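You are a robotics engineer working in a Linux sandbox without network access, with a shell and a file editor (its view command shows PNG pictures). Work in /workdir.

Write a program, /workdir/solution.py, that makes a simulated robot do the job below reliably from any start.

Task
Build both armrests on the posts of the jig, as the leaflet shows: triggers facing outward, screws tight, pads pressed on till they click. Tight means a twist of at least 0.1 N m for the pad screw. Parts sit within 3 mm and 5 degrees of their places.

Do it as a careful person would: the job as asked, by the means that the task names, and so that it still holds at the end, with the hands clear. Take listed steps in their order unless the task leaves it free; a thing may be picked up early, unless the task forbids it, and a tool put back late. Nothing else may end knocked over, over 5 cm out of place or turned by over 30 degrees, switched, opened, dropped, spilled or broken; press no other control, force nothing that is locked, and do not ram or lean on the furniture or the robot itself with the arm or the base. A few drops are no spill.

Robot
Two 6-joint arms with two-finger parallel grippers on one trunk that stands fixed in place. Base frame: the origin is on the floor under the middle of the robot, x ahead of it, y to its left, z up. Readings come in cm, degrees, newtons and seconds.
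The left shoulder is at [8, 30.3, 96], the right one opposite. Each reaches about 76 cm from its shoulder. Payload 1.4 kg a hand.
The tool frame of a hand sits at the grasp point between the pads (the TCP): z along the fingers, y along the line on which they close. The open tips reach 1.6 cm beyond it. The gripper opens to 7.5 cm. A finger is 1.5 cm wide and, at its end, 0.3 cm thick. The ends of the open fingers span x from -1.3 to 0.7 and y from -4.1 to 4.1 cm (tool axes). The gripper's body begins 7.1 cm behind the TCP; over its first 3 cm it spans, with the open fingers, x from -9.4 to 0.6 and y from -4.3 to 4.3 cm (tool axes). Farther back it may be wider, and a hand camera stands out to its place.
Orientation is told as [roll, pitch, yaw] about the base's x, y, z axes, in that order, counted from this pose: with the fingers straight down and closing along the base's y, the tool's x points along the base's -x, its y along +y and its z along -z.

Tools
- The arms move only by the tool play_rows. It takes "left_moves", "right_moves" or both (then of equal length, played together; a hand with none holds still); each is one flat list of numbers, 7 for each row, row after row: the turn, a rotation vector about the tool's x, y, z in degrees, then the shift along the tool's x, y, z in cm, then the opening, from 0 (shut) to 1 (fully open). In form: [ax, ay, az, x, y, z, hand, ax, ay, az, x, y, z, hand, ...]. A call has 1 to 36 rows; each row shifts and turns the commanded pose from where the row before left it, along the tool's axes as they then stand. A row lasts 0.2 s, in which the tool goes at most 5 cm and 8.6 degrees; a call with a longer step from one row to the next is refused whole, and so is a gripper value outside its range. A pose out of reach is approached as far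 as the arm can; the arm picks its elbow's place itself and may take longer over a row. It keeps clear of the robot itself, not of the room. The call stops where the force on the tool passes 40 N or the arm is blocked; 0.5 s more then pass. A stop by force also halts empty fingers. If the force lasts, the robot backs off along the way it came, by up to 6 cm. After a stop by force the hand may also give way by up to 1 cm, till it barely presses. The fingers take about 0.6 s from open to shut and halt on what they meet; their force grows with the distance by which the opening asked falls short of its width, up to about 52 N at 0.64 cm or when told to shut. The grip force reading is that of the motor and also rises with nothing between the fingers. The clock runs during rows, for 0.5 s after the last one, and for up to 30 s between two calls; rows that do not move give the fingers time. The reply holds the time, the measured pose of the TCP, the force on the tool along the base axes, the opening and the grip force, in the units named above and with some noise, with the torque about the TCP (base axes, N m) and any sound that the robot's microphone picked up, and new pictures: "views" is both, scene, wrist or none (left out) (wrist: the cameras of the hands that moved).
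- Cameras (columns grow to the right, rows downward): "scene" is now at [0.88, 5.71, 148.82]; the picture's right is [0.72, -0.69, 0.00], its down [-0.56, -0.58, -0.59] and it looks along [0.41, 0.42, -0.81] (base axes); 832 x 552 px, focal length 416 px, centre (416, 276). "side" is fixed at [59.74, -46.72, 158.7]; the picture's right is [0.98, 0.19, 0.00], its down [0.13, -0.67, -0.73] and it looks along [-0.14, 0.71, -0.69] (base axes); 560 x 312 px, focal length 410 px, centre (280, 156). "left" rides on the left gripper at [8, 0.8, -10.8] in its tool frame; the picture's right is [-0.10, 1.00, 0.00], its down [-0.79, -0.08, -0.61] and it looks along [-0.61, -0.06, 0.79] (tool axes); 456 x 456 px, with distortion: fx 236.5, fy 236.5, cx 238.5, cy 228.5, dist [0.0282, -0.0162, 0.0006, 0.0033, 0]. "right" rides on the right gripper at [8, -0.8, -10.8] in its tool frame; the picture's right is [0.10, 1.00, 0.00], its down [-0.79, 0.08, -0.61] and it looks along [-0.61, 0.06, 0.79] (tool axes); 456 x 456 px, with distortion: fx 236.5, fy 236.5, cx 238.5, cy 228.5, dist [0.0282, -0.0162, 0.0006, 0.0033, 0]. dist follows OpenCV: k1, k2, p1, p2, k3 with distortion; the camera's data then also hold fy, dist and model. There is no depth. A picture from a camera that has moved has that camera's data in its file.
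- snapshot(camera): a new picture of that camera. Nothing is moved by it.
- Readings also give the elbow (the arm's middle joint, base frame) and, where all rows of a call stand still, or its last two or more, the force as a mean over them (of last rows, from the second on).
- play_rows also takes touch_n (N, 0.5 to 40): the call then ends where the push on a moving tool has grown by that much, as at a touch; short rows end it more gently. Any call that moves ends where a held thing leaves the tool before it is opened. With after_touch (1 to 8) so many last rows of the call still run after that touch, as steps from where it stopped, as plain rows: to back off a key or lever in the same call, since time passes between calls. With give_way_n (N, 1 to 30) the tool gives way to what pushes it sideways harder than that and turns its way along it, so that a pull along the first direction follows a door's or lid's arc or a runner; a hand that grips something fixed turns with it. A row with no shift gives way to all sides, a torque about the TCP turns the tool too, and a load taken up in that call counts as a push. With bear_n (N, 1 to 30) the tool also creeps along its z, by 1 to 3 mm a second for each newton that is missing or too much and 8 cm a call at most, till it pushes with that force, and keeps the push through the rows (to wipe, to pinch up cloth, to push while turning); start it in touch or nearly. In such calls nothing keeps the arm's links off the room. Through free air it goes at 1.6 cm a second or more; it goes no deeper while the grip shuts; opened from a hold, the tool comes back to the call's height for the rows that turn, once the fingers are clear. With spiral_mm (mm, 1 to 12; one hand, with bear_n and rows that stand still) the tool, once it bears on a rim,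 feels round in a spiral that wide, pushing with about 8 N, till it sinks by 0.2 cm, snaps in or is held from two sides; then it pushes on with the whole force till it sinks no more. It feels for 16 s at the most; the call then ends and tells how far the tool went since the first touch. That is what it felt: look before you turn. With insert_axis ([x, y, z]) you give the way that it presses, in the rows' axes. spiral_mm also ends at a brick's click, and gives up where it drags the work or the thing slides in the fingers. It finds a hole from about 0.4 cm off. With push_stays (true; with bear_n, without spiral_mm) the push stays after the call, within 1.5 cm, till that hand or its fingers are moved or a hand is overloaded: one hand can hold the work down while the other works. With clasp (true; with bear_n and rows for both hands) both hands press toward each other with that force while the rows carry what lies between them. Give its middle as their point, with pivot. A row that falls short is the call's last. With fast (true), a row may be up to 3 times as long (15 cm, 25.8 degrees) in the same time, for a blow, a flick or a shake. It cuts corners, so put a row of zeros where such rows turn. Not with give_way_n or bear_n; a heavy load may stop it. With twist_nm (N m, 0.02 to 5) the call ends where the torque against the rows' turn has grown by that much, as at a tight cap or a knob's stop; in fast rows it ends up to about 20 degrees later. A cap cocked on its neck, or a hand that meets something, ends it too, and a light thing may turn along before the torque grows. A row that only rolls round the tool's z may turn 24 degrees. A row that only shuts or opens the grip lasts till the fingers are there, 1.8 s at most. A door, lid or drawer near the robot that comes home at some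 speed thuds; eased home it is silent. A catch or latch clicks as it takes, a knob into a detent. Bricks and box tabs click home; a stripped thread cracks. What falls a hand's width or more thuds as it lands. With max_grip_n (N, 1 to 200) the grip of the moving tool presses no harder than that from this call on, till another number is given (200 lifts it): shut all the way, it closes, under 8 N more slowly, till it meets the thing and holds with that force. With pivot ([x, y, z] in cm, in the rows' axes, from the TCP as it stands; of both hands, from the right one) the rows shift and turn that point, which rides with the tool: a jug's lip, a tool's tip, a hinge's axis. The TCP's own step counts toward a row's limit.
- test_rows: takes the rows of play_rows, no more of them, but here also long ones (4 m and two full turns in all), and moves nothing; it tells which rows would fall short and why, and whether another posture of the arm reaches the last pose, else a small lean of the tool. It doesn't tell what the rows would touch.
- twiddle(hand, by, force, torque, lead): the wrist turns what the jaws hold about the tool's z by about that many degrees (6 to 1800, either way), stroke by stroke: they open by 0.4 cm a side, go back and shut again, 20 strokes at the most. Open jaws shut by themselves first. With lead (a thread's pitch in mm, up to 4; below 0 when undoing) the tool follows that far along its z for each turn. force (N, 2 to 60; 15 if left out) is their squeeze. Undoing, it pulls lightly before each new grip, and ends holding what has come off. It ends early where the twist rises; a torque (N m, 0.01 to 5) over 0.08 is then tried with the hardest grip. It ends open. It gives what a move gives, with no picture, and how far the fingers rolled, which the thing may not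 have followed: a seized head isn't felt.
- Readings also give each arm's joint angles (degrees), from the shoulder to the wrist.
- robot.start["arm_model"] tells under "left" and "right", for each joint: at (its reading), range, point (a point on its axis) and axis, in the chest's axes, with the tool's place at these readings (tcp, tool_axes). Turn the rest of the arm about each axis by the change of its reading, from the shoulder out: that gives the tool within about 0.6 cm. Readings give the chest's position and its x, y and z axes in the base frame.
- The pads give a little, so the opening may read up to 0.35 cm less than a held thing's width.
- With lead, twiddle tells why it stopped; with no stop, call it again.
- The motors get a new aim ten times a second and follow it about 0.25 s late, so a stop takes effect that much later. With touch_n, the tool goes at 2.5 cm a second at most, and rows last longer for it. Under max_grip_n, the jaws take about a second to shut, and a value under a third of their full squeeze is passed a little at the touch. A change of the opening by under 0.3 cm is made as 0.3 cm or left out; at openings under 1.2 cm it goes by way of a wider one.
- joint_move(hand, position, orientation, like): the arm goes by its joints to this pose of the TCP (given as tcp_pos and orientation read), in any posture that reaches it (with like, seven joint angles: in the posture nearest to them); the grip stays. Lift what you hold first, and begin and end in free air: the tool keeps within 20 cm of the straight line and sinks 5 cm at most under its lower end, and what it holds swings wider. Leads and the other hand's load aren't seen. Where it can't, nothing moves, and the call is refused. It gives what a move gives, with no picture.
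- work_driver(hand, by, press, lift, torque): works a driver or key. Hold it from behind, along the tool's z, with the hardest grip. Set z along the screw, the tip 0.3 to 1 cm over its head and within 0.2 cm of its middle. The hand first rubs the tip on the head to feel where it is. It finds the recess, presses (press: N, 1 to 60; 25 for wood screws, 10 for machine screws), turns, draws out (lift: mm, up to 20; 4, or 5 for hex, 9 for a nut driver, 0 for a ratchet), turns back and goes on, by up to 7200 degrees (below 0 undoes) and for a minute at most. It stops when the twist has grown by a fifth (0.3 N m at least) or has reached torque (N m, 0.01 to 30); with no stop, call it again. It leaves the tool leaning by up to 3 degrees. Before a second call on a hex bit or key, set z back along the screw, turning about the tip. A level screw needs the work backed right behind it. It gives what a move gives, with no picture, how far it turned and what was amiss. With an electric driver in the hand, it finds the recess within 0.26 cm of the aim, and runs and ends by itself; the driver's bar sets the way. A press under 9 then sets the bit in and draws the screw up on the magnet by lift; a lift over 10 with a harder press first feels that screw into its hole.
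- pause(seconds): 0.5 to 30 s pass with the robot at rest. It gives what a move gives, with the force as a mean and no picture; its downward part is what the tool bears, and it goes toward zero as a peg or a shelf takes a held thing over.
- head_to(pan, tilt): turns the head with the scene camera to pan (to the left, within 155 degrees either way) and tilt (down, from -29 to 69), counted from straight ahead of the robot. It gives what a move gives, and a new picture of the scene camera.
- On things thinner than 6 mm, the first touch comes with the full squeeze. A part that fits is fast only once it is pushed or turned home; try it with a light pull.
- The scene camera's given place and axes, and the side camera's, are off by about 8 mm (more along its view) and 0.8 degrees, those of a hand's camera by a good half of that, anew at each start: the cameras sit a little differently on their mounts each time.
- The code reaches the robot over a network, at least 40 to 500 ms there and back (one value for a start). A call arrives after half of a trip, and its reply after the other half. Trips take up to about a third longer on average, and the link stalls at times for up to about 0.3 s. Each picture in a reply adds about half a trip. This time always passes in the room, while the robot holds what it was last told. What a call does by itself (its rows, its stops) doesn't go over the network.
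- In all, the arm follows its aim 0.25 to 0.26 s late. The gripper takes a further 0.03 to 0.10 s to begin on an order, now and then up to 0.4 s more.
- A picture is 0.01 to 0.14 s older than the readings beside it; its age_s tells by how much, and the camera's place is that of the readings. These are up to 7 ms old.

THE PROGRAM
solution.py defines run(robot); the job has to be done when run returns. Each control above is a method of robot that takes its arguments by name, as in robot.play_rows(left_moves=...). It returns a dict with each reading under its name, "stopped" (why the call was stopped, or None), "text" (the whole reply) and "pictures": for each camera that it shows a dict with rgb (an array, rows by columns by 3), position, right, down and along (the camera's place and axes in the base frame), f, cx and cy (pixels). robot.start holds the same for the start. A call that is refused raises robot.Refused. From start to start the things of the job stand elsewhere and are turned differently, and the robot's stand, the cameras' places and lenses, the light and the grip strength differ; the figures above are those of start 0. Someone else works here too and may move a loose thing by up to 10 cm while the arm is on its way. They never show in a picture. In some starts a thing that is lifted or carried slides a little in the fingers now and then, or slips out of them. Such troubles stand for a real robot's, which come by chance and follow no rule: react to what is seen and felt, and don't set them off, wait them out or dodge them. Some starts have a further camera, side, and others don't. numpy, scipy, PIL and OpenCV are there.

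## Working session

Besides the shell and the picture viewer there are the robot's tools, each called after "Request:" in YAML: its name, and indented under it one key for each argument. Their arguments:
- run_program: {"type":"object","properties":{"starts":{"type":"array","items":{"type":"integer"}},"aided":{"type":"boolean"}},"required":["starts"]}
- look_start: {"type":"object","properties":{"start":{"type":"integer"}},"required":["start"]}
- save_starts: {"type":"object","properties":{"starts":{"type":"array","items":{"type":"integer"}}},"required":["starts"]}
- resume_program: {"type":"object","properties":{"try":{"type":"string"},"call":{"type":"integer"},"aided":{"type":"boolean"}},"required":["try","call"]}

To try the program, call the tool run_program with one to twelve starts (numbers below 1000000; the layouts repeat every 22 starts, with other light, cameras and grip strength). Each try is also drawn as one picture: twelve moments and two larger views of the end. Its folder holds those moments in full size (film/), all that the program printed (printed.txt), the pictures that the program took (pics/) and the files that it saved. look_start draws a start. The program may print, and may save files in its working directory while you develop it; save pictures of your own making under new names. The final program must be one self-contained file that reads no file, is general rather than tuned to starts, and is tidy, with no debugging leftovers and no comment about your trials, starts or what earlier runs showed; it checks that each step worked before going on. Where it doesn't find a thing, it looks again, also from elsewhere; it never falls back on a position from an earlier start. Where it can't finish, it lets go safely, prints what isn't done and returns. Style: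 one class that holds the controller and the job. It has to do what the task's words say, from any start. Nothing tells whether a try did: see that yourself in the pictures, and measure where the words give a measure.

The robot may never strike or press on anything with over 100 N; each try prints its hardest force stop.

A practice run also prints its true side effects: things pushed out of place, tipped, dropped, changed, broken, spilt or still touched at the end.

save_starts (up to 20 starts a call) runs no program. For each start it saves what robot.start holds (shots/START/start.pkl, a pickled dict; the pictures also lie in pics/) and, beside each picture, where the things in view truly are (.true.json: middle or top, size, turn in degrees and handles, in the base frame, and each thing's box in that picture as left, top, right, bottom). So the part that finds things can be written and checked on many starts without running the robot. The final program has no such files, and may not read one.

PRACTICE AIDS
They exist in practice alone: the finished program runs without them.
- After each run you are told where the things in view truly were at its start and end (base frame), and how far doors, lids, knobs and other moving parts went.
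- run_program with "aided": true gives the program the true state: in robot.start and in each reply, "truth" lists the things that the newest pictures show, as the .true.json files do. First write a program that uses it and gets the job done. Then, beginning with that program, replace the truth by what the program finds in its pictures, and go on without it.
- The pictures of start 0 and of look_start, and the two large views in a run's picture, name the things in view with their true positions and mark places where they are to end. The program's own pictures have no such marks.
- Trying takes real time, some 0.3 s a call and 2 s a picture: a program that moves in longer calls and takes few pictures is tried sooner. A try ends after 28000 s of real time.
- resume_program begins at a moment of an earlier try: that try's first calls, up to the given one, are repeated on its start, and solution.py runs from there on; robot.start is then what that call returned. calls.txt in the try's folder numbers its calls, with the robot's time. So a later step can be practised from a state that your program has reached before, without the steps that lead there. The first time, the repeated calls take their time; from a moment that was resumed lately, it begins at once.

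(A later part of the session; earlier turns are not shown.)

Request:
run_program:
  starts: [14,11,5]
  aided: true

```text
start 14: the program ran to its end; ended at 65 s after 60 calls; force stops 0; side effects: none; picture: runs/010_start14/film.png
truly, at the start (base frame, cm): arm column middle [54.2, 31.7, 78.2], turned -125.0 degrees; height trigger middle [42.3, 20.0, 74.8], turned -30.0 degrees; trigger spring middle [31.6, 13.2, 74.9], turned 105.0 degrees; pad plate middle [57.7, 21.4, 74.5], turned -102.0 degrees; arm column middle [57.4, -16.2, 78.2], turned 69.0 degrees; height trigger middle [43.8, -16.8, 74.8], turned 89.0 degrees; trigger spring middle [41.7, -26.1, 74.9], turned -49.0 degrees; pad plate middle [54.7, -25.4, 74.5], turned -86.0 degrees; pad screw middle [66.5, 13.4, 74.4], turned -91.0 degrees; pad screw middle [43.6, 14.0, 74.4], turned 78.0 degrees; arm pad middle [55.8, 49.9, 75.4], turned -115.0 degrees; pad screw middle [38.6, -12.0, 74.4], turned -152.0 degrees; arm pad middle [40.0, -36.8, 75.4], turned 82.0 degrees; short gas lift middle [36.6, 76.5, 84.1], turned -90.0 degrees; edge strip middle [54.1, -44.0, 74.4], turned -90.0 degrees; back slat middle [55.6, -49.0, 75.4], turned 0.0 degrees
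truly, at the end (base frame, cm): arm column middle [54.2, 31.7, 78.2], turned -125.0 degrees; height trigger middle [42.3, 20.0, 74.8], turned -30.0 degrees; trigger spring middle [31.6, 13.2, 74.9], turned 105.0 degrees; pad plate middle [57.7, 21.4, 74.5], turned -102.0 degrees; arm column middle [57.4, -16.2, 78.2], turned 69.0 degrees; height trigger middle [43.8, -16.8, 74.8], turned 89.0 degrees; trigger spring middle [41.7, -26.1, 74.9], turned -49.0 degrees; pad plate middle [54.7, -25.4, 74.5], turned -86.0 degrees; pad screw middle [43.6, 14.0, 74.4], turned 78.0 degrees; arm pad middle [55.8, 49.9, 75.4], turned -115.0 degrees; pad screw middle [53.2, -26.9, 75.1], turned 69.0 degrees; arm pad middle [40.0, -36.8, 75.4], turned 82.0 degrees; electric cross screwdriver middle [70.0, -13.8, 89.9], turned -90.0 degrees; leaflet middle [83.1, 18.0, 87.3], turned -82.0 degrees; electric cross screwdriver shaft middle [70.1, -13.8, 79.5], turned to 0.0 degrees (shut 0.0, open 360.0); edge strip middle [54.1, -44.0, 74.4], turned -90.0 degrees
truly, parts that move: electric cross screwdriver shaft turns from 0 (shut) to 360 (open) degrees: 0 at the start, 0 to 0 on the way, 0 at the end

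start 11: the program ran to its end; ended at 70 s after 60 calls; force stops 0; side effects: none; picture: runs/010_start11/film.png
truly, at the start (base frame, cm): arm column middle [30.5, 14.5, 78.2], turned -87.0 degrees; height trigger middle [35.4, -8.6, 74.8], turned 32.0 degrees; trigger spring middle [44.3, 18.2, 74.9], turned -117.0 degrees; pad plate middle [55.4, 16.4, 74.5], turned -62.0 degrees; arm column middle [57.6, -20.6, 78.2], turned 26.0 degrees; height trigger middle [40.6, -22.8, 74.8], turned 124.0 degrees; trigger spring middle [46.1, -10.8, 74.9], turned 54.0 degrees; pad plate middle [49.5, -33.1, 74.5], turned -90.0 degrees; pad screw middle [58.6, 17.6, 74.6], turned 81.0 degrees; pad screw middle [36.6, -4.3, 74.4], turned -126.0 degrees; arm pad middle [47.0, 39.1, 75.4], turned 86.0 degrees; pad screw middle [39.1, 10.0, 74.4], turned 18.0 degrees; pad screw middle [47.4, -0.5, 74.4], turned 137.0 degrees; arm pad middle [46.8, -42.3, 75.4], turned 90.0 degrees; electric cross screwdriver middle [70.0, -18.8, 89.9], turned -90.0 degrees; cross screwdriver middle [70.0, -27.3, 84.1], turned -90.0 degrees
truly, at the end (base frame, cm): arm column middle [30.5, 14.5, 78.2], turned -87.0 degrees; height trigger middle [35.4, -8.6, 74.8], turned 32.0 degrees; trigger spring middle [44.3, 18.2, 74.9], turned -117.0 degrees; pad plate middle [55.4, 16.4, 74.5], turned -62.0 degrees; arm column middle [57.6, -20.6, 78.2], turned 26.0 degrees; height trigger middle [40.6, -22.8, 74.8], turned 124.0 degrees; trigger spring middle [46.1, -10.8, 74.9], turned 54.0 degrees; pad plate middle [49.5, -33.1, 74.5], turned -90.0 degrees; pad screw middle [58.6, 17.6, 74.6], turned 81.0 degrees; pad screw middle [36.6, -4.3, 74.4], turned -126.0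 degrees; arm pad middle [47.0, 39.1, 75.4], turned 86.0 degrees; pad screw middle [39.1, 10.0, 74.4], turned 18.0 degrees; pad screw middle [47.4, -0.5, 74.4], turned 137.0 degrees; arm pad middle [46.8, -42.3, 75.4], turned 90.0 degrees; leaflet middle [78.0, 19.0, 87.3], turned -84.0 degrees; electric cross screwdriver middle [70.0, -18.8, 89.9], turned -90.0 degrees

start 5: the program ran to its end; ended at 84 s after 60 calls; force stops 0; side effects: none; picture: runs/010_start5/film.png
truly, at the start (base frame, cm): arm column middle [62.7, 13.8, 78.2], turned -138.0 degrees; height trigger middle [36.3, -14.2, 74.8], turned 18.0 degrees; trigger spring middle [51.9, 10.8, 74.9], turned -79.0 degrees; pad plate middle [57.0, 24.2, 74.5], turned -91.0 degrees; arm column middle [65.3, -2.9, 78.2], turned 135.0 degrees; height trigger middle [33.1, 9.4, 74.8], turned 13.0 degrees; trigger spring middle [35.9, -2.9, 74.9], turned 17.0 degrees; pad plate middle [42.1, -26.4, 74.5], turned -65.0 degrees; pad screw middle [44.3, 17.0, 74.4], turned -82.0 degrees; pad screw middle [56.4, -26.9, 74.4], turned -128.0 degrees; arm pad middle [44.7, 39.8, 75.4], turned -38.0 degrees; pad screw middle [49.8, -18.3, 74.4], turned 1.0 degrees; pad screw middle [46.5, -6.1, 74.4], turned -131.0 degrees; arm pad middle [63.1, -43.1, 75.4], turned -90.0 degrees; edge strip middle [54.1, -49.0, 74.4], turned -90.0 degrees; back slat middle [55.6, -54.0, 75.4], turned 0.0 degrees
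truly, at the end (base frame, cm): arm column middle [62.7, 13.8, 78.2], turned -138.0 degrees; height trigger middle [36.3, -14.2, 74.8], turned 18.0 degrees; trigger spring middle [51.9, 10.8, 74.9], turned -79.0 degrees; pad plate middle [57.0, 24.2, 74.5], turned -91.0 degrees; arm column middle [65.3, -2.9, 78.2], turned 135.0 degrees; height trigger middle [33.1, 9.4, 74.8], turned 13.0 degrees; trigger spring middle [35.9, -2.9, 74.9], turned 17.0 degrees; pad plate middle [42.1, -26.4, 74.5], turned -65.0 degrees; pad screw middle [44.3, 17.0, 74.4], turned -82.0 degrees; pad screw middle [56.4, -26.9, 74.4], turned -128.0 degrees; arm pad middle [44.7, 39.8, 75.4], turned -38.0 degrees; pad screw middle [49.8, -18.3, 74.4], turned 1.0 degrees; pad screw middle [46.5, -6.1, 74.4], turned -131.0 degrees; arm pad middle [63.1, -43.1, 75.4], turned -90.0 degrees; leaflet middle [83.8, 12.6, 87.3], turned -92.0 degrees; electric cross screwdriver middle [70.0, -18.8, 89.9], turned -90.0 degrees
```

```bash
cd /workdir; python -c "
from vis0 import *
for s in (14,11,5):
    o=pickle.load(open(f'runs/010_start{s}/out.pkl','rb'))
    print(s)
    for k,(a,qc,q,t) in enumerate(o):
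        if (s==14 and (k<24 or k%2==0)) or k in(10,30,54,57): print(f'{a:5.1f}',q-qc,t)
"
```

```text
14
  0.0 [ 0.21 -0.83  0.66 -0.06 -0.29 -0.29] 3.4
  0.2 [ 0.07 -0.77  0.33 -0.23 -0.49 -0.23] 4.4
  0.4 [-0.05 -0.75  0.05 -0.33 -0.49 -0.48] 5.4
  0.6 [-0.13 -1.03  0.07 -0.68 -0.55 -0.66] 6.4
  0.8 [-0.17 -0.73 -0.06 -0.33 -0.27 -0.4 ] 7.4
  1.0 [-0.22 -0.91  0.16 -0.65 -0.38 -0.4 ] 8.4
  1.2 [-0.35 -0.91 -0.02 -0.57 -0.57 -0.35] 9.3
  1.4 [-0.27 -0.8  -0.01 -0.54 -0.41 -0.4 ] 10.3
  1.6 [-0.28 -0.73  0.22 -0.39 -0.42 -0.31] 11.3
  1.8 [-0.26 -0.75  0.09 -0.5  -0.49 -0.15] 12.3
  2.0 [-0.17 -0.76 -0.   -0.48 -0.2  -0.15] 13.3
  1.8 [ 0.   -0.58  0.22 -0.18  0.09  0.13] 14.3
  1.6 [ 0.08 -0.4   0.39  0.12  0.31  0.22] 15.3
  1.4 [ 0.17 -0.15  0.46  0.3   0.48  0.29] 16.3
  1.2 [0.25 0.06 0.41 0.53 0.31 0.41] 17.3
  1.0 [0.16 0.26 0.33 0.5  0.28 0.34] 18.3
  0.8 [0.19 0.45 0.45 0.55 0.31 0.41] 19.3
  0.6 [0.22 0.6  0.53 0.43 0.56 0.27] 20.2
  0.4 [0.17 0.8  0.34 0.56 0.3  0.24] 21.2
  0.2 [0.1  0.96 0.5  0.6  0.06 0.23] 22.2
  0.0 [0.17 0.87 0.51 0.56 0.23 0.35] 23.2
 -0.2 [0.19 0.81 0.44 0.29 0.2  0.28] 24.2
 -0.4 [0.24 0.85 0.19 0.17 0.37 0.25] 25.2
 -0.6 [0.32 0.98 0.3  0.44 0.46 0.23] 26.2
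 -0.8 [0.17 0.82 0.53 0.15 0.31 0.15] 27.1
 -1.2 [0.2  1.07 0.22 0.64 0.3  0.24] 29.1
 -1.6 [0.28 0.92 0.49 0.19 0.46 0.23] 31.1
 -2.0 [0.21 0.91 0.09 0.35 0.27 0.27] 33.1
 -1.8 [ 0.04  0.49  0.13 -0.19 -0.05 -0.05] 35.0
 -1.6 [ 0.03  0.31 -0.07 -0.17 -0.29 -0.2 ] 37.0
 -1.4 [-0.17  0.18 -0.08 -0.29 -0.53 -0.41] 39.0
 -1.2 [-0.14 -0.03 -0.23 -0.33 -0.19 -0.22] 41.0
 -1.0 [-0.21 -0.2   0.27 -0.1  -0.26 -0.24] 42.9
 -0.8 [-0.23 -0.38  0.09 -0.17 -0.38 -0.24] 44.9
 -0.6 [-0.21 -0.41 -0.22  0.13 -0.27 -0.23] 46.9
 -0.4 [-0.31 -0.64  0.11 -0.21 -0.5  -0.26] 48.9
 -0.2 [-0.2  -0.69  0.14 -0.13 -0.21 -0.24] 50.9
  0.0 [-0.36 -0.82  0.13 -0.16 -0.52 -0.13] 52.8
  0.2 [-0.2  -0.87  0.02 -0.36 -0.22 -0.23] 54.8
  0.4 [-0.21 -0.87  0.03 -0.44 -0.28 -0.33] 56.8
  0.4 [-0.17 -0.88  0.13 -0.48 -0.17 -0.28] 62.0
  0.4 [-0.18 -0.81  0.03 -0.36 -0.21 -0.27] 64.5
11
  2.0 [-0.32 -0.79 -0.1  -0.63 -0.52 -0.43] 14.8
 -2.0 [0.34 0.88 0.33 0.82 0.39 0.44] 36.2
  0.4 [-0.29 -0.64  0.07 -0.6  -0.3  -0.46] 62.1
  0.4 [-0.26 -0.56 -0.02 -0.49 -0.32 -0.41] 70.1
5
  2.0 [-0.32 -0.62 -0.17 -0.19 -0.32 -0.33] 17.0
 -2.0 [0.31 1.04 0.03 0.48 0.51 0.14] 43.3
  0.4 [-0.23 -0.94 -0.08 -0.37 -0.3  -0.45] 75.0
  0.4 [-0.2  -0.89  0.03 -0.42 -0.27 -0.14] 83.7
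```

```bash
cd /workdir; cat > e5.py <<'E'
def run(robot):
    D=Dev(robot); out=[]
    def rec(tag): out.append((tag,ik('left',*D.cmd['left']),ik('left',*D.pose('left')),D.last['time_s'],D.pose('left')[0],D.last['left_wrist_force']))
    try:
        D.jm('right',[25,-48,99],toolR(-40,0))
        q0=ik('left',[52,12,96],toolR(0,30))
        D.jm('left',*fk('left',q0-3));D.goq('left',q0);rec('go')
        for k in range(10): D.call('pause',seconds=.5);rec('pause')
        for k in range(6): D.goq('left',q0);rec('zero')
        qm=ik('left',*D.pose('left'))-[0,0,.18,0,0,0]
        D.goq('left',qm);rec('mid')
        for k in range(8): D.call('pause',seconds=.5);rec('pause')
        for k in range(4): D.goq('left',qm);rec('zero')
        for rep in range(2):
            D.goq('left',q0-3)
            for k in range(12): D.goq('left',q0+k*.05,hold=0);rec('ramp')
        pickle.dump(out,open('out.pkl','wb'))
    finally: D.save()
E
cat kin.py dev.py e5.py > solution.py
```

```text
(no output)
```

Request:
run_program:
  starts: [14]
  aided: true

```text
start 14: the program ran to its end; ended at 56 s after 58 calls; force stops 0; side effects: none; picture: runs/011_start14/film.png
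truly, at the start (base frame, cm): arm column middle [54.2, 31.7, 78.2], turned -125.0 degrees; height trigger middle [42.3, 20.0, 74.8], turned -30.0 degrees; trigger spring middle [31.6, 13.2, 74.9], turned 105.0 degrees; pad plate middle [57.7, 21.4, 74.5], turned -102.0 degrees; arm column middle [57.4, -16.2, 78.2], turned 69.0 degrees; height trigger middle [43.8, -16.8, 74.8], turned 89.0 degrees; trigger spring middle [41.7, -26.1, 74.9], turned -49.0 degrees; pad plate middle [54.7, -25.4, 74.5], turned -86.0 degrees; pad screw middle [66.5, 13.4, 74.4], turned -91.0 degrees; pad screw middle [43.6, 14.0, 74.4], turned 78.0 degrees; arm pad middle [55.8, 49.9, 75.4], turned -115.0 degrees; pad screw middle [38.6, -12.0, 74.4], turned -152.0 degrees; arm pad middle [40.0, -36.8, 75.4], turned 82.0 degrees; short gas lift middle [36.6, 76.5, 84.1], turned -90.0 degrees; edge strip middle [54.1, -44.0, 74.4], turned -90.0 degrees; back slat middle [55.6, -49.0, 75.4], turned 0.0 degrees
truly, at the end (base frame, cm): arm column middle [54.2, 31.7, 78.2], turned -125.0 degrees; height trigger middle [42.3, 20.0, 74.8], turned -30.0 degrees; trigger spring middle [31.6, 13.2, 74.9], turned 105.0 degrees; pad plate middle [57.7, 21.4, 74.5], turned -102.0 degrees; arm column middle [57.4, -16.2, 78.2], turned 69.0 degrees; height trigger middle [43.8, -16.8, 74.8], turned 89.0 degrees; trigger spring middle [41.7, -26.1, 74.9], turned -49.0 degrees; pad plate middle [54.7, -25.4, 74.5], turned -86.0 degrees; pad screw middle [43.6, 14.0, 74.4], turned 78.0 degrees; arm pad middle [55.8, 49.9, 75.4], turned -115.0 degrees; pad screw middle [53.2, -26.9, 75.1], turned 69.0 degrees; arm pad middle [40.0, -36.8, 75.4], turned 82.0 degrees; electric cross screwdriver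 middle [70.0, -13.8, 89.9], turned -90.0 degrees; leaflet middle [83.1, 18.0, 87.3], turned -82.0 degrees; electric cross screwdriver shaft middle [70.1, -13.8, 79.5], turned to 0.0 degrees (shut 0.0, open 360.0); edge strip middle [54.1, -44.0, 74.4], turned -90.0 degrees
truly, parts that move: electric cross screwdriver shaft turns from 0 (shut) to 360 (open) degrees: 0 at the start, 0 to 0 on the way, 0 at the end
```

```bash
cd /workdir; python -c "
from vis0 import *
o=pickle.load(open(f'runs/011_start14/out.pkl','rb'))
for (a,qc,q,t,p,F) in o: print(a,qc[0].round(2)-o[0][1][0].round(2) if 0 else '',q-o[0][1],p,F)
"
```

```text
go  [-0.17 -0.84 -0.26 -0.7  -0.45 -0.59] [52.35 11.91 96.93] [-1.0, 1.5, 0.2]
pause  [-0.14 -0.84 -0.2  -0.75 -0.44 -0.57] [52.34 11.89 96.91] [-0.5, 0.5, 1.8]
pause  [-0.14 -0.87 -0.14 -0.78 -0.44 -0.56] [52.33 11.89 96.9 ] [-0.1, 0.0, 0.4]
pause  [-0.15 -0.77 -0.28 -0.65 -0.48 -0.56] [52.33 11.89 96.88] [-0.1, 0.0, 1.2]
pause  [-0.16 -0.78 -0.24 -0.68 -0.48 -0.57] [52.33 11.9  96.87] [-0.5, 0.3, 0.4]
pause  [-0.16 -0.81 -0.18 -0.72 -0.48 -0.56] [52.32 11.9  96.86] [0.0, 1.4, 0.6]
pause  [-0.16 -0.81 -0.15 -0.74 -0.48 -0.56] [52.32 11.9  96.85] [-1.0, 1.0, 0.2]
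pause  [-0.15 -0.84 -0.09 -0.78 -0.48 -0.56] [52.31 11.9  96.84] [0.6, 0.6, 1.9]
pause  [-0.13 -0.7  -0.33 -0.54 -0.41 -0.51] [52.31 11.9  96.83] [0.0, -0.7, 1.4]
pause  [-0.17 -0.77 -0.17 -0.64 -0.43 -0.55] [52.3  11.94 96.81] [-0.6, 0.7, 0.7]
pause  [-0.17 -0.77 -0.14 -0.66 -0.43 -0.55] [52.3  11.94 96.8 ] [-0.5, -0.3, 1.7]
zero  [-0.17 -0.77 -0.12 -0.69 -0.43 -0.55] [52.3  11.94 96.79] [-0.6, 1.4, 0.4]
zero  [-0.17 -0.8  -0.05 -0.72 -0.43 -0.55] [52.29 11.94 96.78] [-0.7, 0.8, 1.4]
zero  [-0.17 -0.8  -0.03 -0.75 -0.43 -0.55] [52.29 11.94 96.77] [0.8, 1.5, 1.6]
zero  [-0.17 -0.84  0.06 -0.81 -0.48 -0.64] [52.28 11.94 96.76] [0.4, 0.6, 0.9]
zero  [-0.19 -0.74 -0.13 -0.63 -0.52 -0.63] [52.28 11.94 96.76] [0.0, 1.3, 0.0]
zero  [-0.17 -0.78 -0.05 -0.67 -0.51 -0.61] [52.26 11.93 96.75] [0.0, 0.3, 1.4]
mid  [-0.21 -0.76 -0.08 -0.65 -0.48 -0.57] [52.28 11.97 96.75] [-3.2, 1.9, -0.6]
pause  [-0.22 -0.73 -0.12 -0.64 -0.49 -0.57] [52.29 11.97 96.75] [-2.8, -0.1, -1.5]
pause  [-0.22 -0.73 -0.14 -0.61 -0.49 -0.57] [52.29 11.97 96.76] [-3.0, 0.3, -0.6]
pause  [-0.21 -0.81  0.01 -0.78 -0.45 -0.58] [52.3  11.97 96.76] [-1.8, 1.7, -2.1]
pause  [-0.21 -0.81 -0.01 -0.76 -0.45 -0.58] [52.3  11.97 96.77] [-2.3, 1.1, -1.9]
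pause  [-0.21 -0.81 -0.01 -0.76 -0.45 -0.58] [52.3  11.97 96.77] [-3.1, 0.8, -1.4]
pause  [-0.2  -0.8  -0.06 -0.73 -0.44 -0.57] [52.3  11.96 96.78] [-2.3, 0.6, -2.6]
pause  [-0.2  -0.77 -0.09 -0.71 -0.44 -0.58] [52.31 11.96 96.78] [-1.9, 0.6, -0.9]
pause  [-0.2  -0.77 -0.09 -0.71 -0.44 -0.58] [52.31 11.96 96.78] [-1.7, 1.2, -0.9]
zero  [-0.19 -0.76 -0.14 -0.66 -0.39 -0.48] [52.31 11.96 96.79] [-2.2, 0.9, -0.9]
zero  [-0.19 -0.76 -0.14 -0.66 -0.39 -0.48] [52.31 11.96 96.79] [-1.9, 1.0, -1.7]
zero  [-0.2  -0.73 -0.21 -0.62 -0.39 -0.48] [52.32 11.96 96.8 ] [-1.3, 0.9, -0.9]
zero  [-0.2  -0.73 -0.21 -0.62 -0.39 -0.48] [52.32 11.96 96.8 ] [-2.2, 1.4, -0.1]
ramp  [-0.33 -0.98 -0.17 -0.66 -0.47 -0.3 ] [52.35 12.03 96.99] [-3.0, 3.4, 0.2]
ramp  [-0.29 -0.9   0.13 -0.62 -0.5  -0.36] [52.22 12.05 96.74] [0.1, 0.2, 1.6]
ramp  [-0.08 -0.67  0.32 -0.25 -0.14 -0.02] [51.99 12.04 96.4 ] [-6.3, 3.6, -3.3]
ramp  [-0.09 -0.7   0.35 -0.25 -0.15 -0.03] [51.98 12.05 96.41] [-1.6, 1.8, 0.8]
ramp  [-0.12 -0.68  0.4  -0.25 -0.24 -0.12] [51.96 12.06 96.36] [-2.5, 2.0, 0.4]
ramp  [-0.09 -0.54  0.3  -0.15 -0.17 -0.07] [51.96 12.05 96.29] [-1.7, 1.5, -0.3]
ramp  [ 0.01 -0.5   0.39 -0.   -0.01 -0.1 ] [51.86 12.06 96.19] [-1.8, 2.0, -0.2]
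ramp  [ 0.1  -0.42  0.33  0.08 -0.05 -0.09] [51.82 11.98 96.15] [2.5, 0.4, 1.2]
ramp  [ 0.1  -0.43  0.4   0.01 -0.05 -0.09] [51.82 11.98 96.12] [0.1, 1.4, 1.2]
ramp  [ 0.32 -0.25  0.48  0.32  0.29  0.22] [51.64 11.93 95.9 ] [-2.6, 3.1, -0.7]
ramp  [ 0.32 -0.23  0.49  0.29  0.29  0.21] [51.65 11.93 95.88] [-2.8, 1.6, -0.3]
ramp  [ 0.33 -0.29  0.56  0.24  0.2   0.21] [51.63 11.9  95.89] [0.8, 0.4, 1.4]
ramp  [-0.36 -1.06 -0.38 -0.67 -0.7  -0.39] [52.41 11.97 97.18] [0.5, -0.6, 1.9]
ramp  [-0.31 -0.83  0.16 -0.49 -0.49 -0.33] [52.17 12.09 96.65] [-4.1, 2.2, -0.2]
ramp  [-0.24 -0.76  0.19 -0.43 -0.35 -0.15] [52.13 12.07 96.57] [-1.0, 0.5, 0.6]
ramp  [-0.16 -0.73  0.35 -0.42 -0.38 -0.21] [52.04 12.03 96.45] [-2.5, 2.1, -0.5]
ramp  [-0.18 -0.76  0.45 -0.4  -0.42 -0.21] [52.   12.05 96.41] [0.6, -0.4, 0.8]
ramp  [-0.   -0.6   0.46 -0.22 -0.08  0.1 ] [51.91 12.01 96.26] [-1.9, 1.4, 0.6]
ramp  [-0.   -0.6   0.46 -0.22 -0.08  0.1 ] [51.91 12.01 96.26] [-2.3, 1.7, 0.5]
ramp  [ 0.08 -0.65  0.66 -0.26 -0.08  0.19] [51.83 11.96 96.19] [1.1, 0.5, 1.2]
ramp  [ 0.09 -0.58  0.56 -0.12 -0.06  0.14] [51.81 11.97 96.17] [-0.1, 0.5, 0.7]
ramp  [ 0.1  -0.57  0.55 -0.11 -0.06  0.15] [51.81 11.96 96.17] [0.1, 0.1, -0.3]
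ramp  [ 0.08 -0.59  0.75 -0.18 -0.05  0.07] [51.77 12.   96.08] [-0.3, -0.1, 1.4]
ramp  [ 0.27 -0.4   0.82 -0.11  0.24  0.47] [51.69 11.92 95.88] [-1.5, 1.4, 0.9]
```

```bash
mkdir -p /workdir/src && cd /workdir/src && cat > a_geo.py <<'E'
import itertools
from types import SimpleNamespace as Record

import cv2
import numpy as np
from scipy.spatial.transform import Rotation

# ---------------------------------------------------------------- poses (cm, degrees, 4 x 4 matrices)

X, Y, Z = range(3)
TABLE = 74.0


def rot(axis, degrees):
    a = np.radians(np.asarray(degrees, float))
    pose = np.zeros(a.shape + (4, 4)) + np.eye(4)
    i, j = (axis + 1) % 3, (axis + 2) % 3
    pose[..., i, i] = pose[..., j, j] = np.cos(a)
    pose[..., j, i], pose[..., i, j] = np.sin(a), -np.sin(a)
    return pose


def shift(x=0.0, y=0.0, z=0.0):
    p = np.stack(np.broadcast_arrays(x, y, z), -1)
    pose = np.zeros(p.shape[:-1] + (4, 4)) + np.eye(4)
    pose[..., :3, 3] = p
    return pose


def flat(x, y, yaw, z=TABLE):
    return shift(x, y, z) @ rot(Z, yaw)


def inv(pose):
    return np.linalg.inv(pose)


def apply(pose, points):
    points = np.asarray(points, float)
    if points.ndim == 1:
        return pose[..., :3, :3] @ points + pose[..., :3, 3]
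    return points @ np.swapaxes(pose[..., :3, :3], -1, -2) + pose[..., None, :3, 3]


def from_step(step):
    """The pose of six numbers: a shift and a rotation vector."""
    pose = shift(*step[:3])
    pose[:3, :3] = cv2.Rodrigues(np.radians(step[3:]))[0]
    return pose


def to_step(pose):
    return np.r_[pose[:3, 3], Rotation.from_matrix(pose[:3, :3]).as_rotvec(degrees=True)]


def yaw_of(pose):
    return np.degrees(np.arctan2(pose[..., 1, 0], pose[..., 0, 0]))


def norm(v):
    return np.linalg.norm(v, axis=-1)


def unit(v):
    return v / (norm(v)[..., None] + 1e-12)


# ---------------------------------------------------------------- the arms

SIDES = {'left': 1, 'right': -1}
LIMITS = np.array([[-140, 165], [-85, 115], [16, 172], [-85, 85], [5, 175], [-115, 115]], float)
FINGERS_DOWN = np.diag([-1.0, 1.0, -1.0, 1.0])
FULL_OPENING = 7.5
FRICTION_PLAY = np.array([0.25, 0.85, 0.2, 0.45, 0.35, 0.3])


def link_poses(side, q):
    """Poses of upper arm, forearm, wrist and tool for joint angles q (..., 6)."""
    q = np.moveaxis(np.asarray(q, float), -1, 0)
    upper = shift(6, 30 * side, 96) @ rot(Z, -side * q[0]) @ shift(x=2) @ rot(Y, q[1])
    fore = upper @ shift(z=26.4) @ rot(Y, q[2])
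    wrist = fore @ shift(-6, 0, 24.5) @ rot(Y, q[3])
    tool = wrist @ shift(z=7.4) @ rot(X, side * (90 - q[4])) @ rot(Z, -side * q[5]) @ shift(4.4, 0, 16.63)
    return upper, fore, wrist, tool


def forward(side, q):
    return link_poses(side, q)[3]


def inverse(side, tool):
    """Joint angles for tool poses (..., 4, 4); nan where the arm is too short."""
    wrist = apply(tool, [-4.4, 0, -16.63]) - [6, 30 * side, 96]
    heading = np.degrees(np.arctan2(wrist[..., 1], wrist[..., 0]))
    local = rot(Z, -heading) @ tool
    pitch = np.degrees(np.arctan2(local[..., 0, 2], local[..., 2, 2])) % 360
    lean = -np.degrees(np.arcsin(np.clip(local[..., 1, 2], -1, 1)))
    roll = yaw_of(rot(X, -lean) @ rot(Y, -pitch) @ local)
    out = np.hypot(wrist[..., 0], wrist[..., 1]) - 2 - 7.4 * np.sin(np.radians(pitch))
    up = wrist[..., 2] - 7.4 * np.cos(np.radians(pitch))
    upper, fore = 26.4, np.hypot(6, 24.5)
    cosine = (out ** 2 + up ** 2 - upper ** 2 - fore ** 2) / (2 * upper * fore)
    bend = np.arccos(np.where(abs(cosine) <= 1, cosine, np.nan))
    shoulder = np.degrees(np.arctan2(out, up) - np.arctan2(fore * np.sin(bend), upper + fore * np.cos(bend)))
    elbow = np.degrees(bend + np.arctan2(6, 24.5))
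    return np.stack([-side * heading, shoulder, elbow, pitch - shoulder - elbow, 90 - side * lean, -side * roll], -1)


def joint_room(q):
    """Degrees left to the nearest joint limit or to the straight elbow; negative if out of reach."""
    room = np.minimum(q - LIMITS[:, 0], LIMITS[:, 1] - q) - [0, 0, 8, 0, 0, 0]
    return np.nan_to_num(room.min(-1), nan=-99)


def beads(a, b, count, radius):
    return np.c_[np.linspace(a, b, count), np.full(count, radius)]


def finger_beads():
    """Points on one shut finger; its thickness grows along y."""
    levels = [1.55, 1.1, 0.6, 0, -0.9, -1.8, -3.3, -4.5, -5.1, -6.6]
    backs = [-0.45, -0.85, -1.25, -1.75, -2.5, -3.3, -5, -7, -9.4, -9.4]
    thick = [0.3, 0.37, 0.45, 0.55, 0.8, 1.1, 1.55, 2.0, 2.2, 2.2]
    return np.vstack([beads([0.65, y, z], [back, y, z], int(2 + (0.65 - back) / 2.2), 0)
                      for z, back, t in zip(levels, backs, thick) for y in (0, t)])


FINGER = finger_beads()
PALM = np.vstack([beads([x, -3.4, -7.9], [x, 3.4, -7.9], 4, 1.1) for x in (-0.3, -3, -5.8, -8.6)] + [
    beads([-4.4, 0, -11], [-4.4, 0, -17.5], 3, 3.4), beads([-8.4, -1, -10], [-8.4, 1, -10], 2, 1.5),
    beads([0, 0, -12.1], [6, 0, -12.1], 4, 1.0), beads([8.7, -0.6, -12], [8.7, 0.6, -12], 2, 1.9)])
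ARM = [beads([0, 0, 8], [0, 0, 26.4], 4, 4.8), beads([-5, 0, 4], [-6, 0, 24.5], 5, 4.2),
       beads([0, 0, 4], [0, 0, 7.4], 2, 4.2)]


def hand_beads(opening):
    finger = FINGER + [0, opening / 2, 0, 0]
    return np.vstack([finger, finger * [1, -1, 1, 1], PALM])


def place_beads(pose, spheres):
    centres = apply(pose, spheres[:, :3])
    return np.concatenate([centres, np.broadcast_to(spheres[:, 3:], centres.shape[:-1] + (1,))], -1)


def box_gap(spheres, frames, halves):
    """Least gap between spheres (..., n, 4) and boxes, given by inverse poses and half sizes."""
    gap = np.full(spheres.shape[:-2], 99.0)
    low, high = spheres.reshape(-1, 4).min(0), spheres.reshape(-1, 4).max(0)
    for frame, half in zip(frames, halves):
        centre = -frame[:3, 3] @ frame[:3, :3]
        reach = half @ abs(frame[:3, :3]) + high[3] + 4
        if (centre + reach > low[:3]).all() and (centre - reach < high[:3]).all():
            d = abs(spheres[..., :3] @ frame[:3, :3].T + frame[:3, 3]) - half
            gap = np.minimum(gap, (norm(np.maximum(d, 0)) + np.minimum(d.max(-1), 0) - spheres[..., 3]).min(-1))
    return gap


def pinch(x, y, low, heading, tilt):
    """A tool pose with a level closing line, the fingertips over (x, y) and their lowest corner at low."""
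    pose = rot(Z, heading) @ rot(Y, -tilt) @ FINGERS_DOWN
    middle = apply(pose, [0.1, 0, 1.1])
    lowest = apply(pose, [[0.65, 0, 1.55], [-0.45, 0, 1.55]])[:, 2].min()
    return shift(x - middle[0], y - middle[1], low - lowest) @ pose

E
cd /workdir; cat > t1.py <<'E'
exec(open('src/a_geo.py').read())
import kin
q=np.array([21.8, 28.5, 105.6, 60.4, 70, 30])
for h,s in SIDES.items():
    p,R=kin.fk(h,q);T=forward(s,q);print(abs(T[:3,3]-p).max(),abs(T[:3,:3]-R).max(),inverse(s,T),inverse(s,forward(s,np.array([q,q+1]))))
print(len(FINGER),len(PALM))
# reach at screw height for tilt/heading
for z,name in((74.3,'table'),(86,'top'),(93,'high')):
  print(name)
  for tilt in(0,10,20,30,40,48,60,70):
    row=[]
    for hd in(0,30,60,90,120):
        r=np.arange(20,80,.5);T=shift(6+r,30,0)@pinch(0,0,z,hd,tilt);ok=joint_room(inverse(1,T))>0
        row.append(f'{r[ok].min():.0f}-{r[ok].max():.0f}' if ok.any() else '--')
    print(tilt,row)
E
python t1.py; python sheet.py v/a.png 1 1 $(ls runs/008_start14/pics/*right.png | tail -4) >/dev/null; ls runs/008_start14/pics | tail -5; ls v
```

```text
0.0 0.0 [ 21.8  28.5 105.6  60.4  70.   30. ] [[ 21.8  28.5 105.6  60.4  70.   30. ]
 [ 22.8  29.5 106.6  61.4  71.   31. ]]
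0.0 0.0 [ 21.8  28.5 105.6  60.4  70.   30. ] [[ 21.8  28.5 105.6  60.4  70.   30. ]
 [ 22.8  29.5 106.6  61.4  71.   31. ]]
72 27
table
0 ['20-48', '20-49', '20-50', '20-53', '20-46']
10 ['20-53', '20-53', '20-53', '20-53', '--']
20 ['20-58', '20-57', '20-55', '20-53', '--']
30 ['24-62', '22-60', '20-57', '20-52', '--']
40 ['28-66', '26-64', '20-59', '22-52', '--']
48 ['31-69', '28-66', '20-60', '33-50', '--']
60 ['34-72', '31-70', '20-62', '--', '--']
70 ['44-74', '36-72', '24-64', '--', '--']
top
0 ['20-46', '20-46', '20-48', '20-50', '20-46']
10 ['20-50', '20-50', '20-50', '20-50', '--']
20 ['20-55', '20-54', '20-52', '20-50', '--']
30 ['20-60', '20-58', '20-55', '20-49', '--']
40 ['20-64', '20-62', '20-57', '22-48', '--']
48 ['26-68', '20-66', '20-58', '33-46', '--']
60 ['33-72', '28-70', '20-61', '--', '--']
70 ['37-75', '33-72', '24-64', '--', '--']
high
0 ['20-41', '20-42', '20-43', '20-45', '20-46']
10 ['20-48', '20-47', '20-46', '20-45', '--']
20 ['20-52', '20-52', '20-50', '20-44', '--']
30 ['20-57', '20-56', '20-52', '20-43', '--']
40 ['20-62', '20-60', '20-54', '22-40', '--']
48 ['20-66', '20-64', '20-56', '33-34', '--']
60 ['20-70', '20-68', '20-59', '--', '--']
70 ['32-74', '20-72', '24-62', '--', '--']
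155_scene.png
156_left.json
156_left.png
156_scene.json
156_scene.png
a.png
b.png
```

```bash
cd /workdir; cat > t2.py <<'E'
from ba2 import *
L=loadlog('008_start14')
ims=[]
for i,p in pics(L,'right'):
    if i>=107:
        c=calcam(L,i,'right');print(i,c.p)
        ims.append((255*(cv2.resize(c.rgb[:260,:,::-1],None,fx=1.5,fy=1.5,interpolation=cv2.INTER_CUBIC)/255.)**.7).astype(np.uint8))
tile(ims[:6],2)
E
python t2.py; grep -h -A0 -o '"name": "electric[^}]*}' shots/11/pics/*.true.json | head -3;  grep -h -o '"name": "cross[^}]*}' shots/11/pics/*.true.json | head -1
```

```text
107 [ 54.04 -30.84 104.37]
110 [ 53.95 -33.23 107.15]
113 [ 43.36 -19.53 102.96]
116 [ 44.28 -12.12 101.11]
119 [47.89 -8.1  97.02]
122 [ 48.21 -15.2  103.79]
"name": "electric cross screwdriver", "centre": [70.0, -18.8, 89.9], "size": [4.2, 4.2, 13.4], "yaw": -90.0, "tilt": 0, "foot_top_z": [83.2, 96.6], "box": [61, 359, 93, 387]}
--
"name": "electric cross screwdriver", "centre": [70.0, -18.8, 89.9], "size": [4.2, 4.2, 13.4], "yaw": -90.0, "tilt": 0, "foot_top_z": [83.2, 96.6]}
"name": "cross screwdriver", "centre": [70.0, -27.3, 84.1], "size": [3.2, 2.8, 19.0], "yaw": -90.0, "tilt": 1, "foot_top_z": [74.6, 93.6], "box": [36, 341, 61, 370]}
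```

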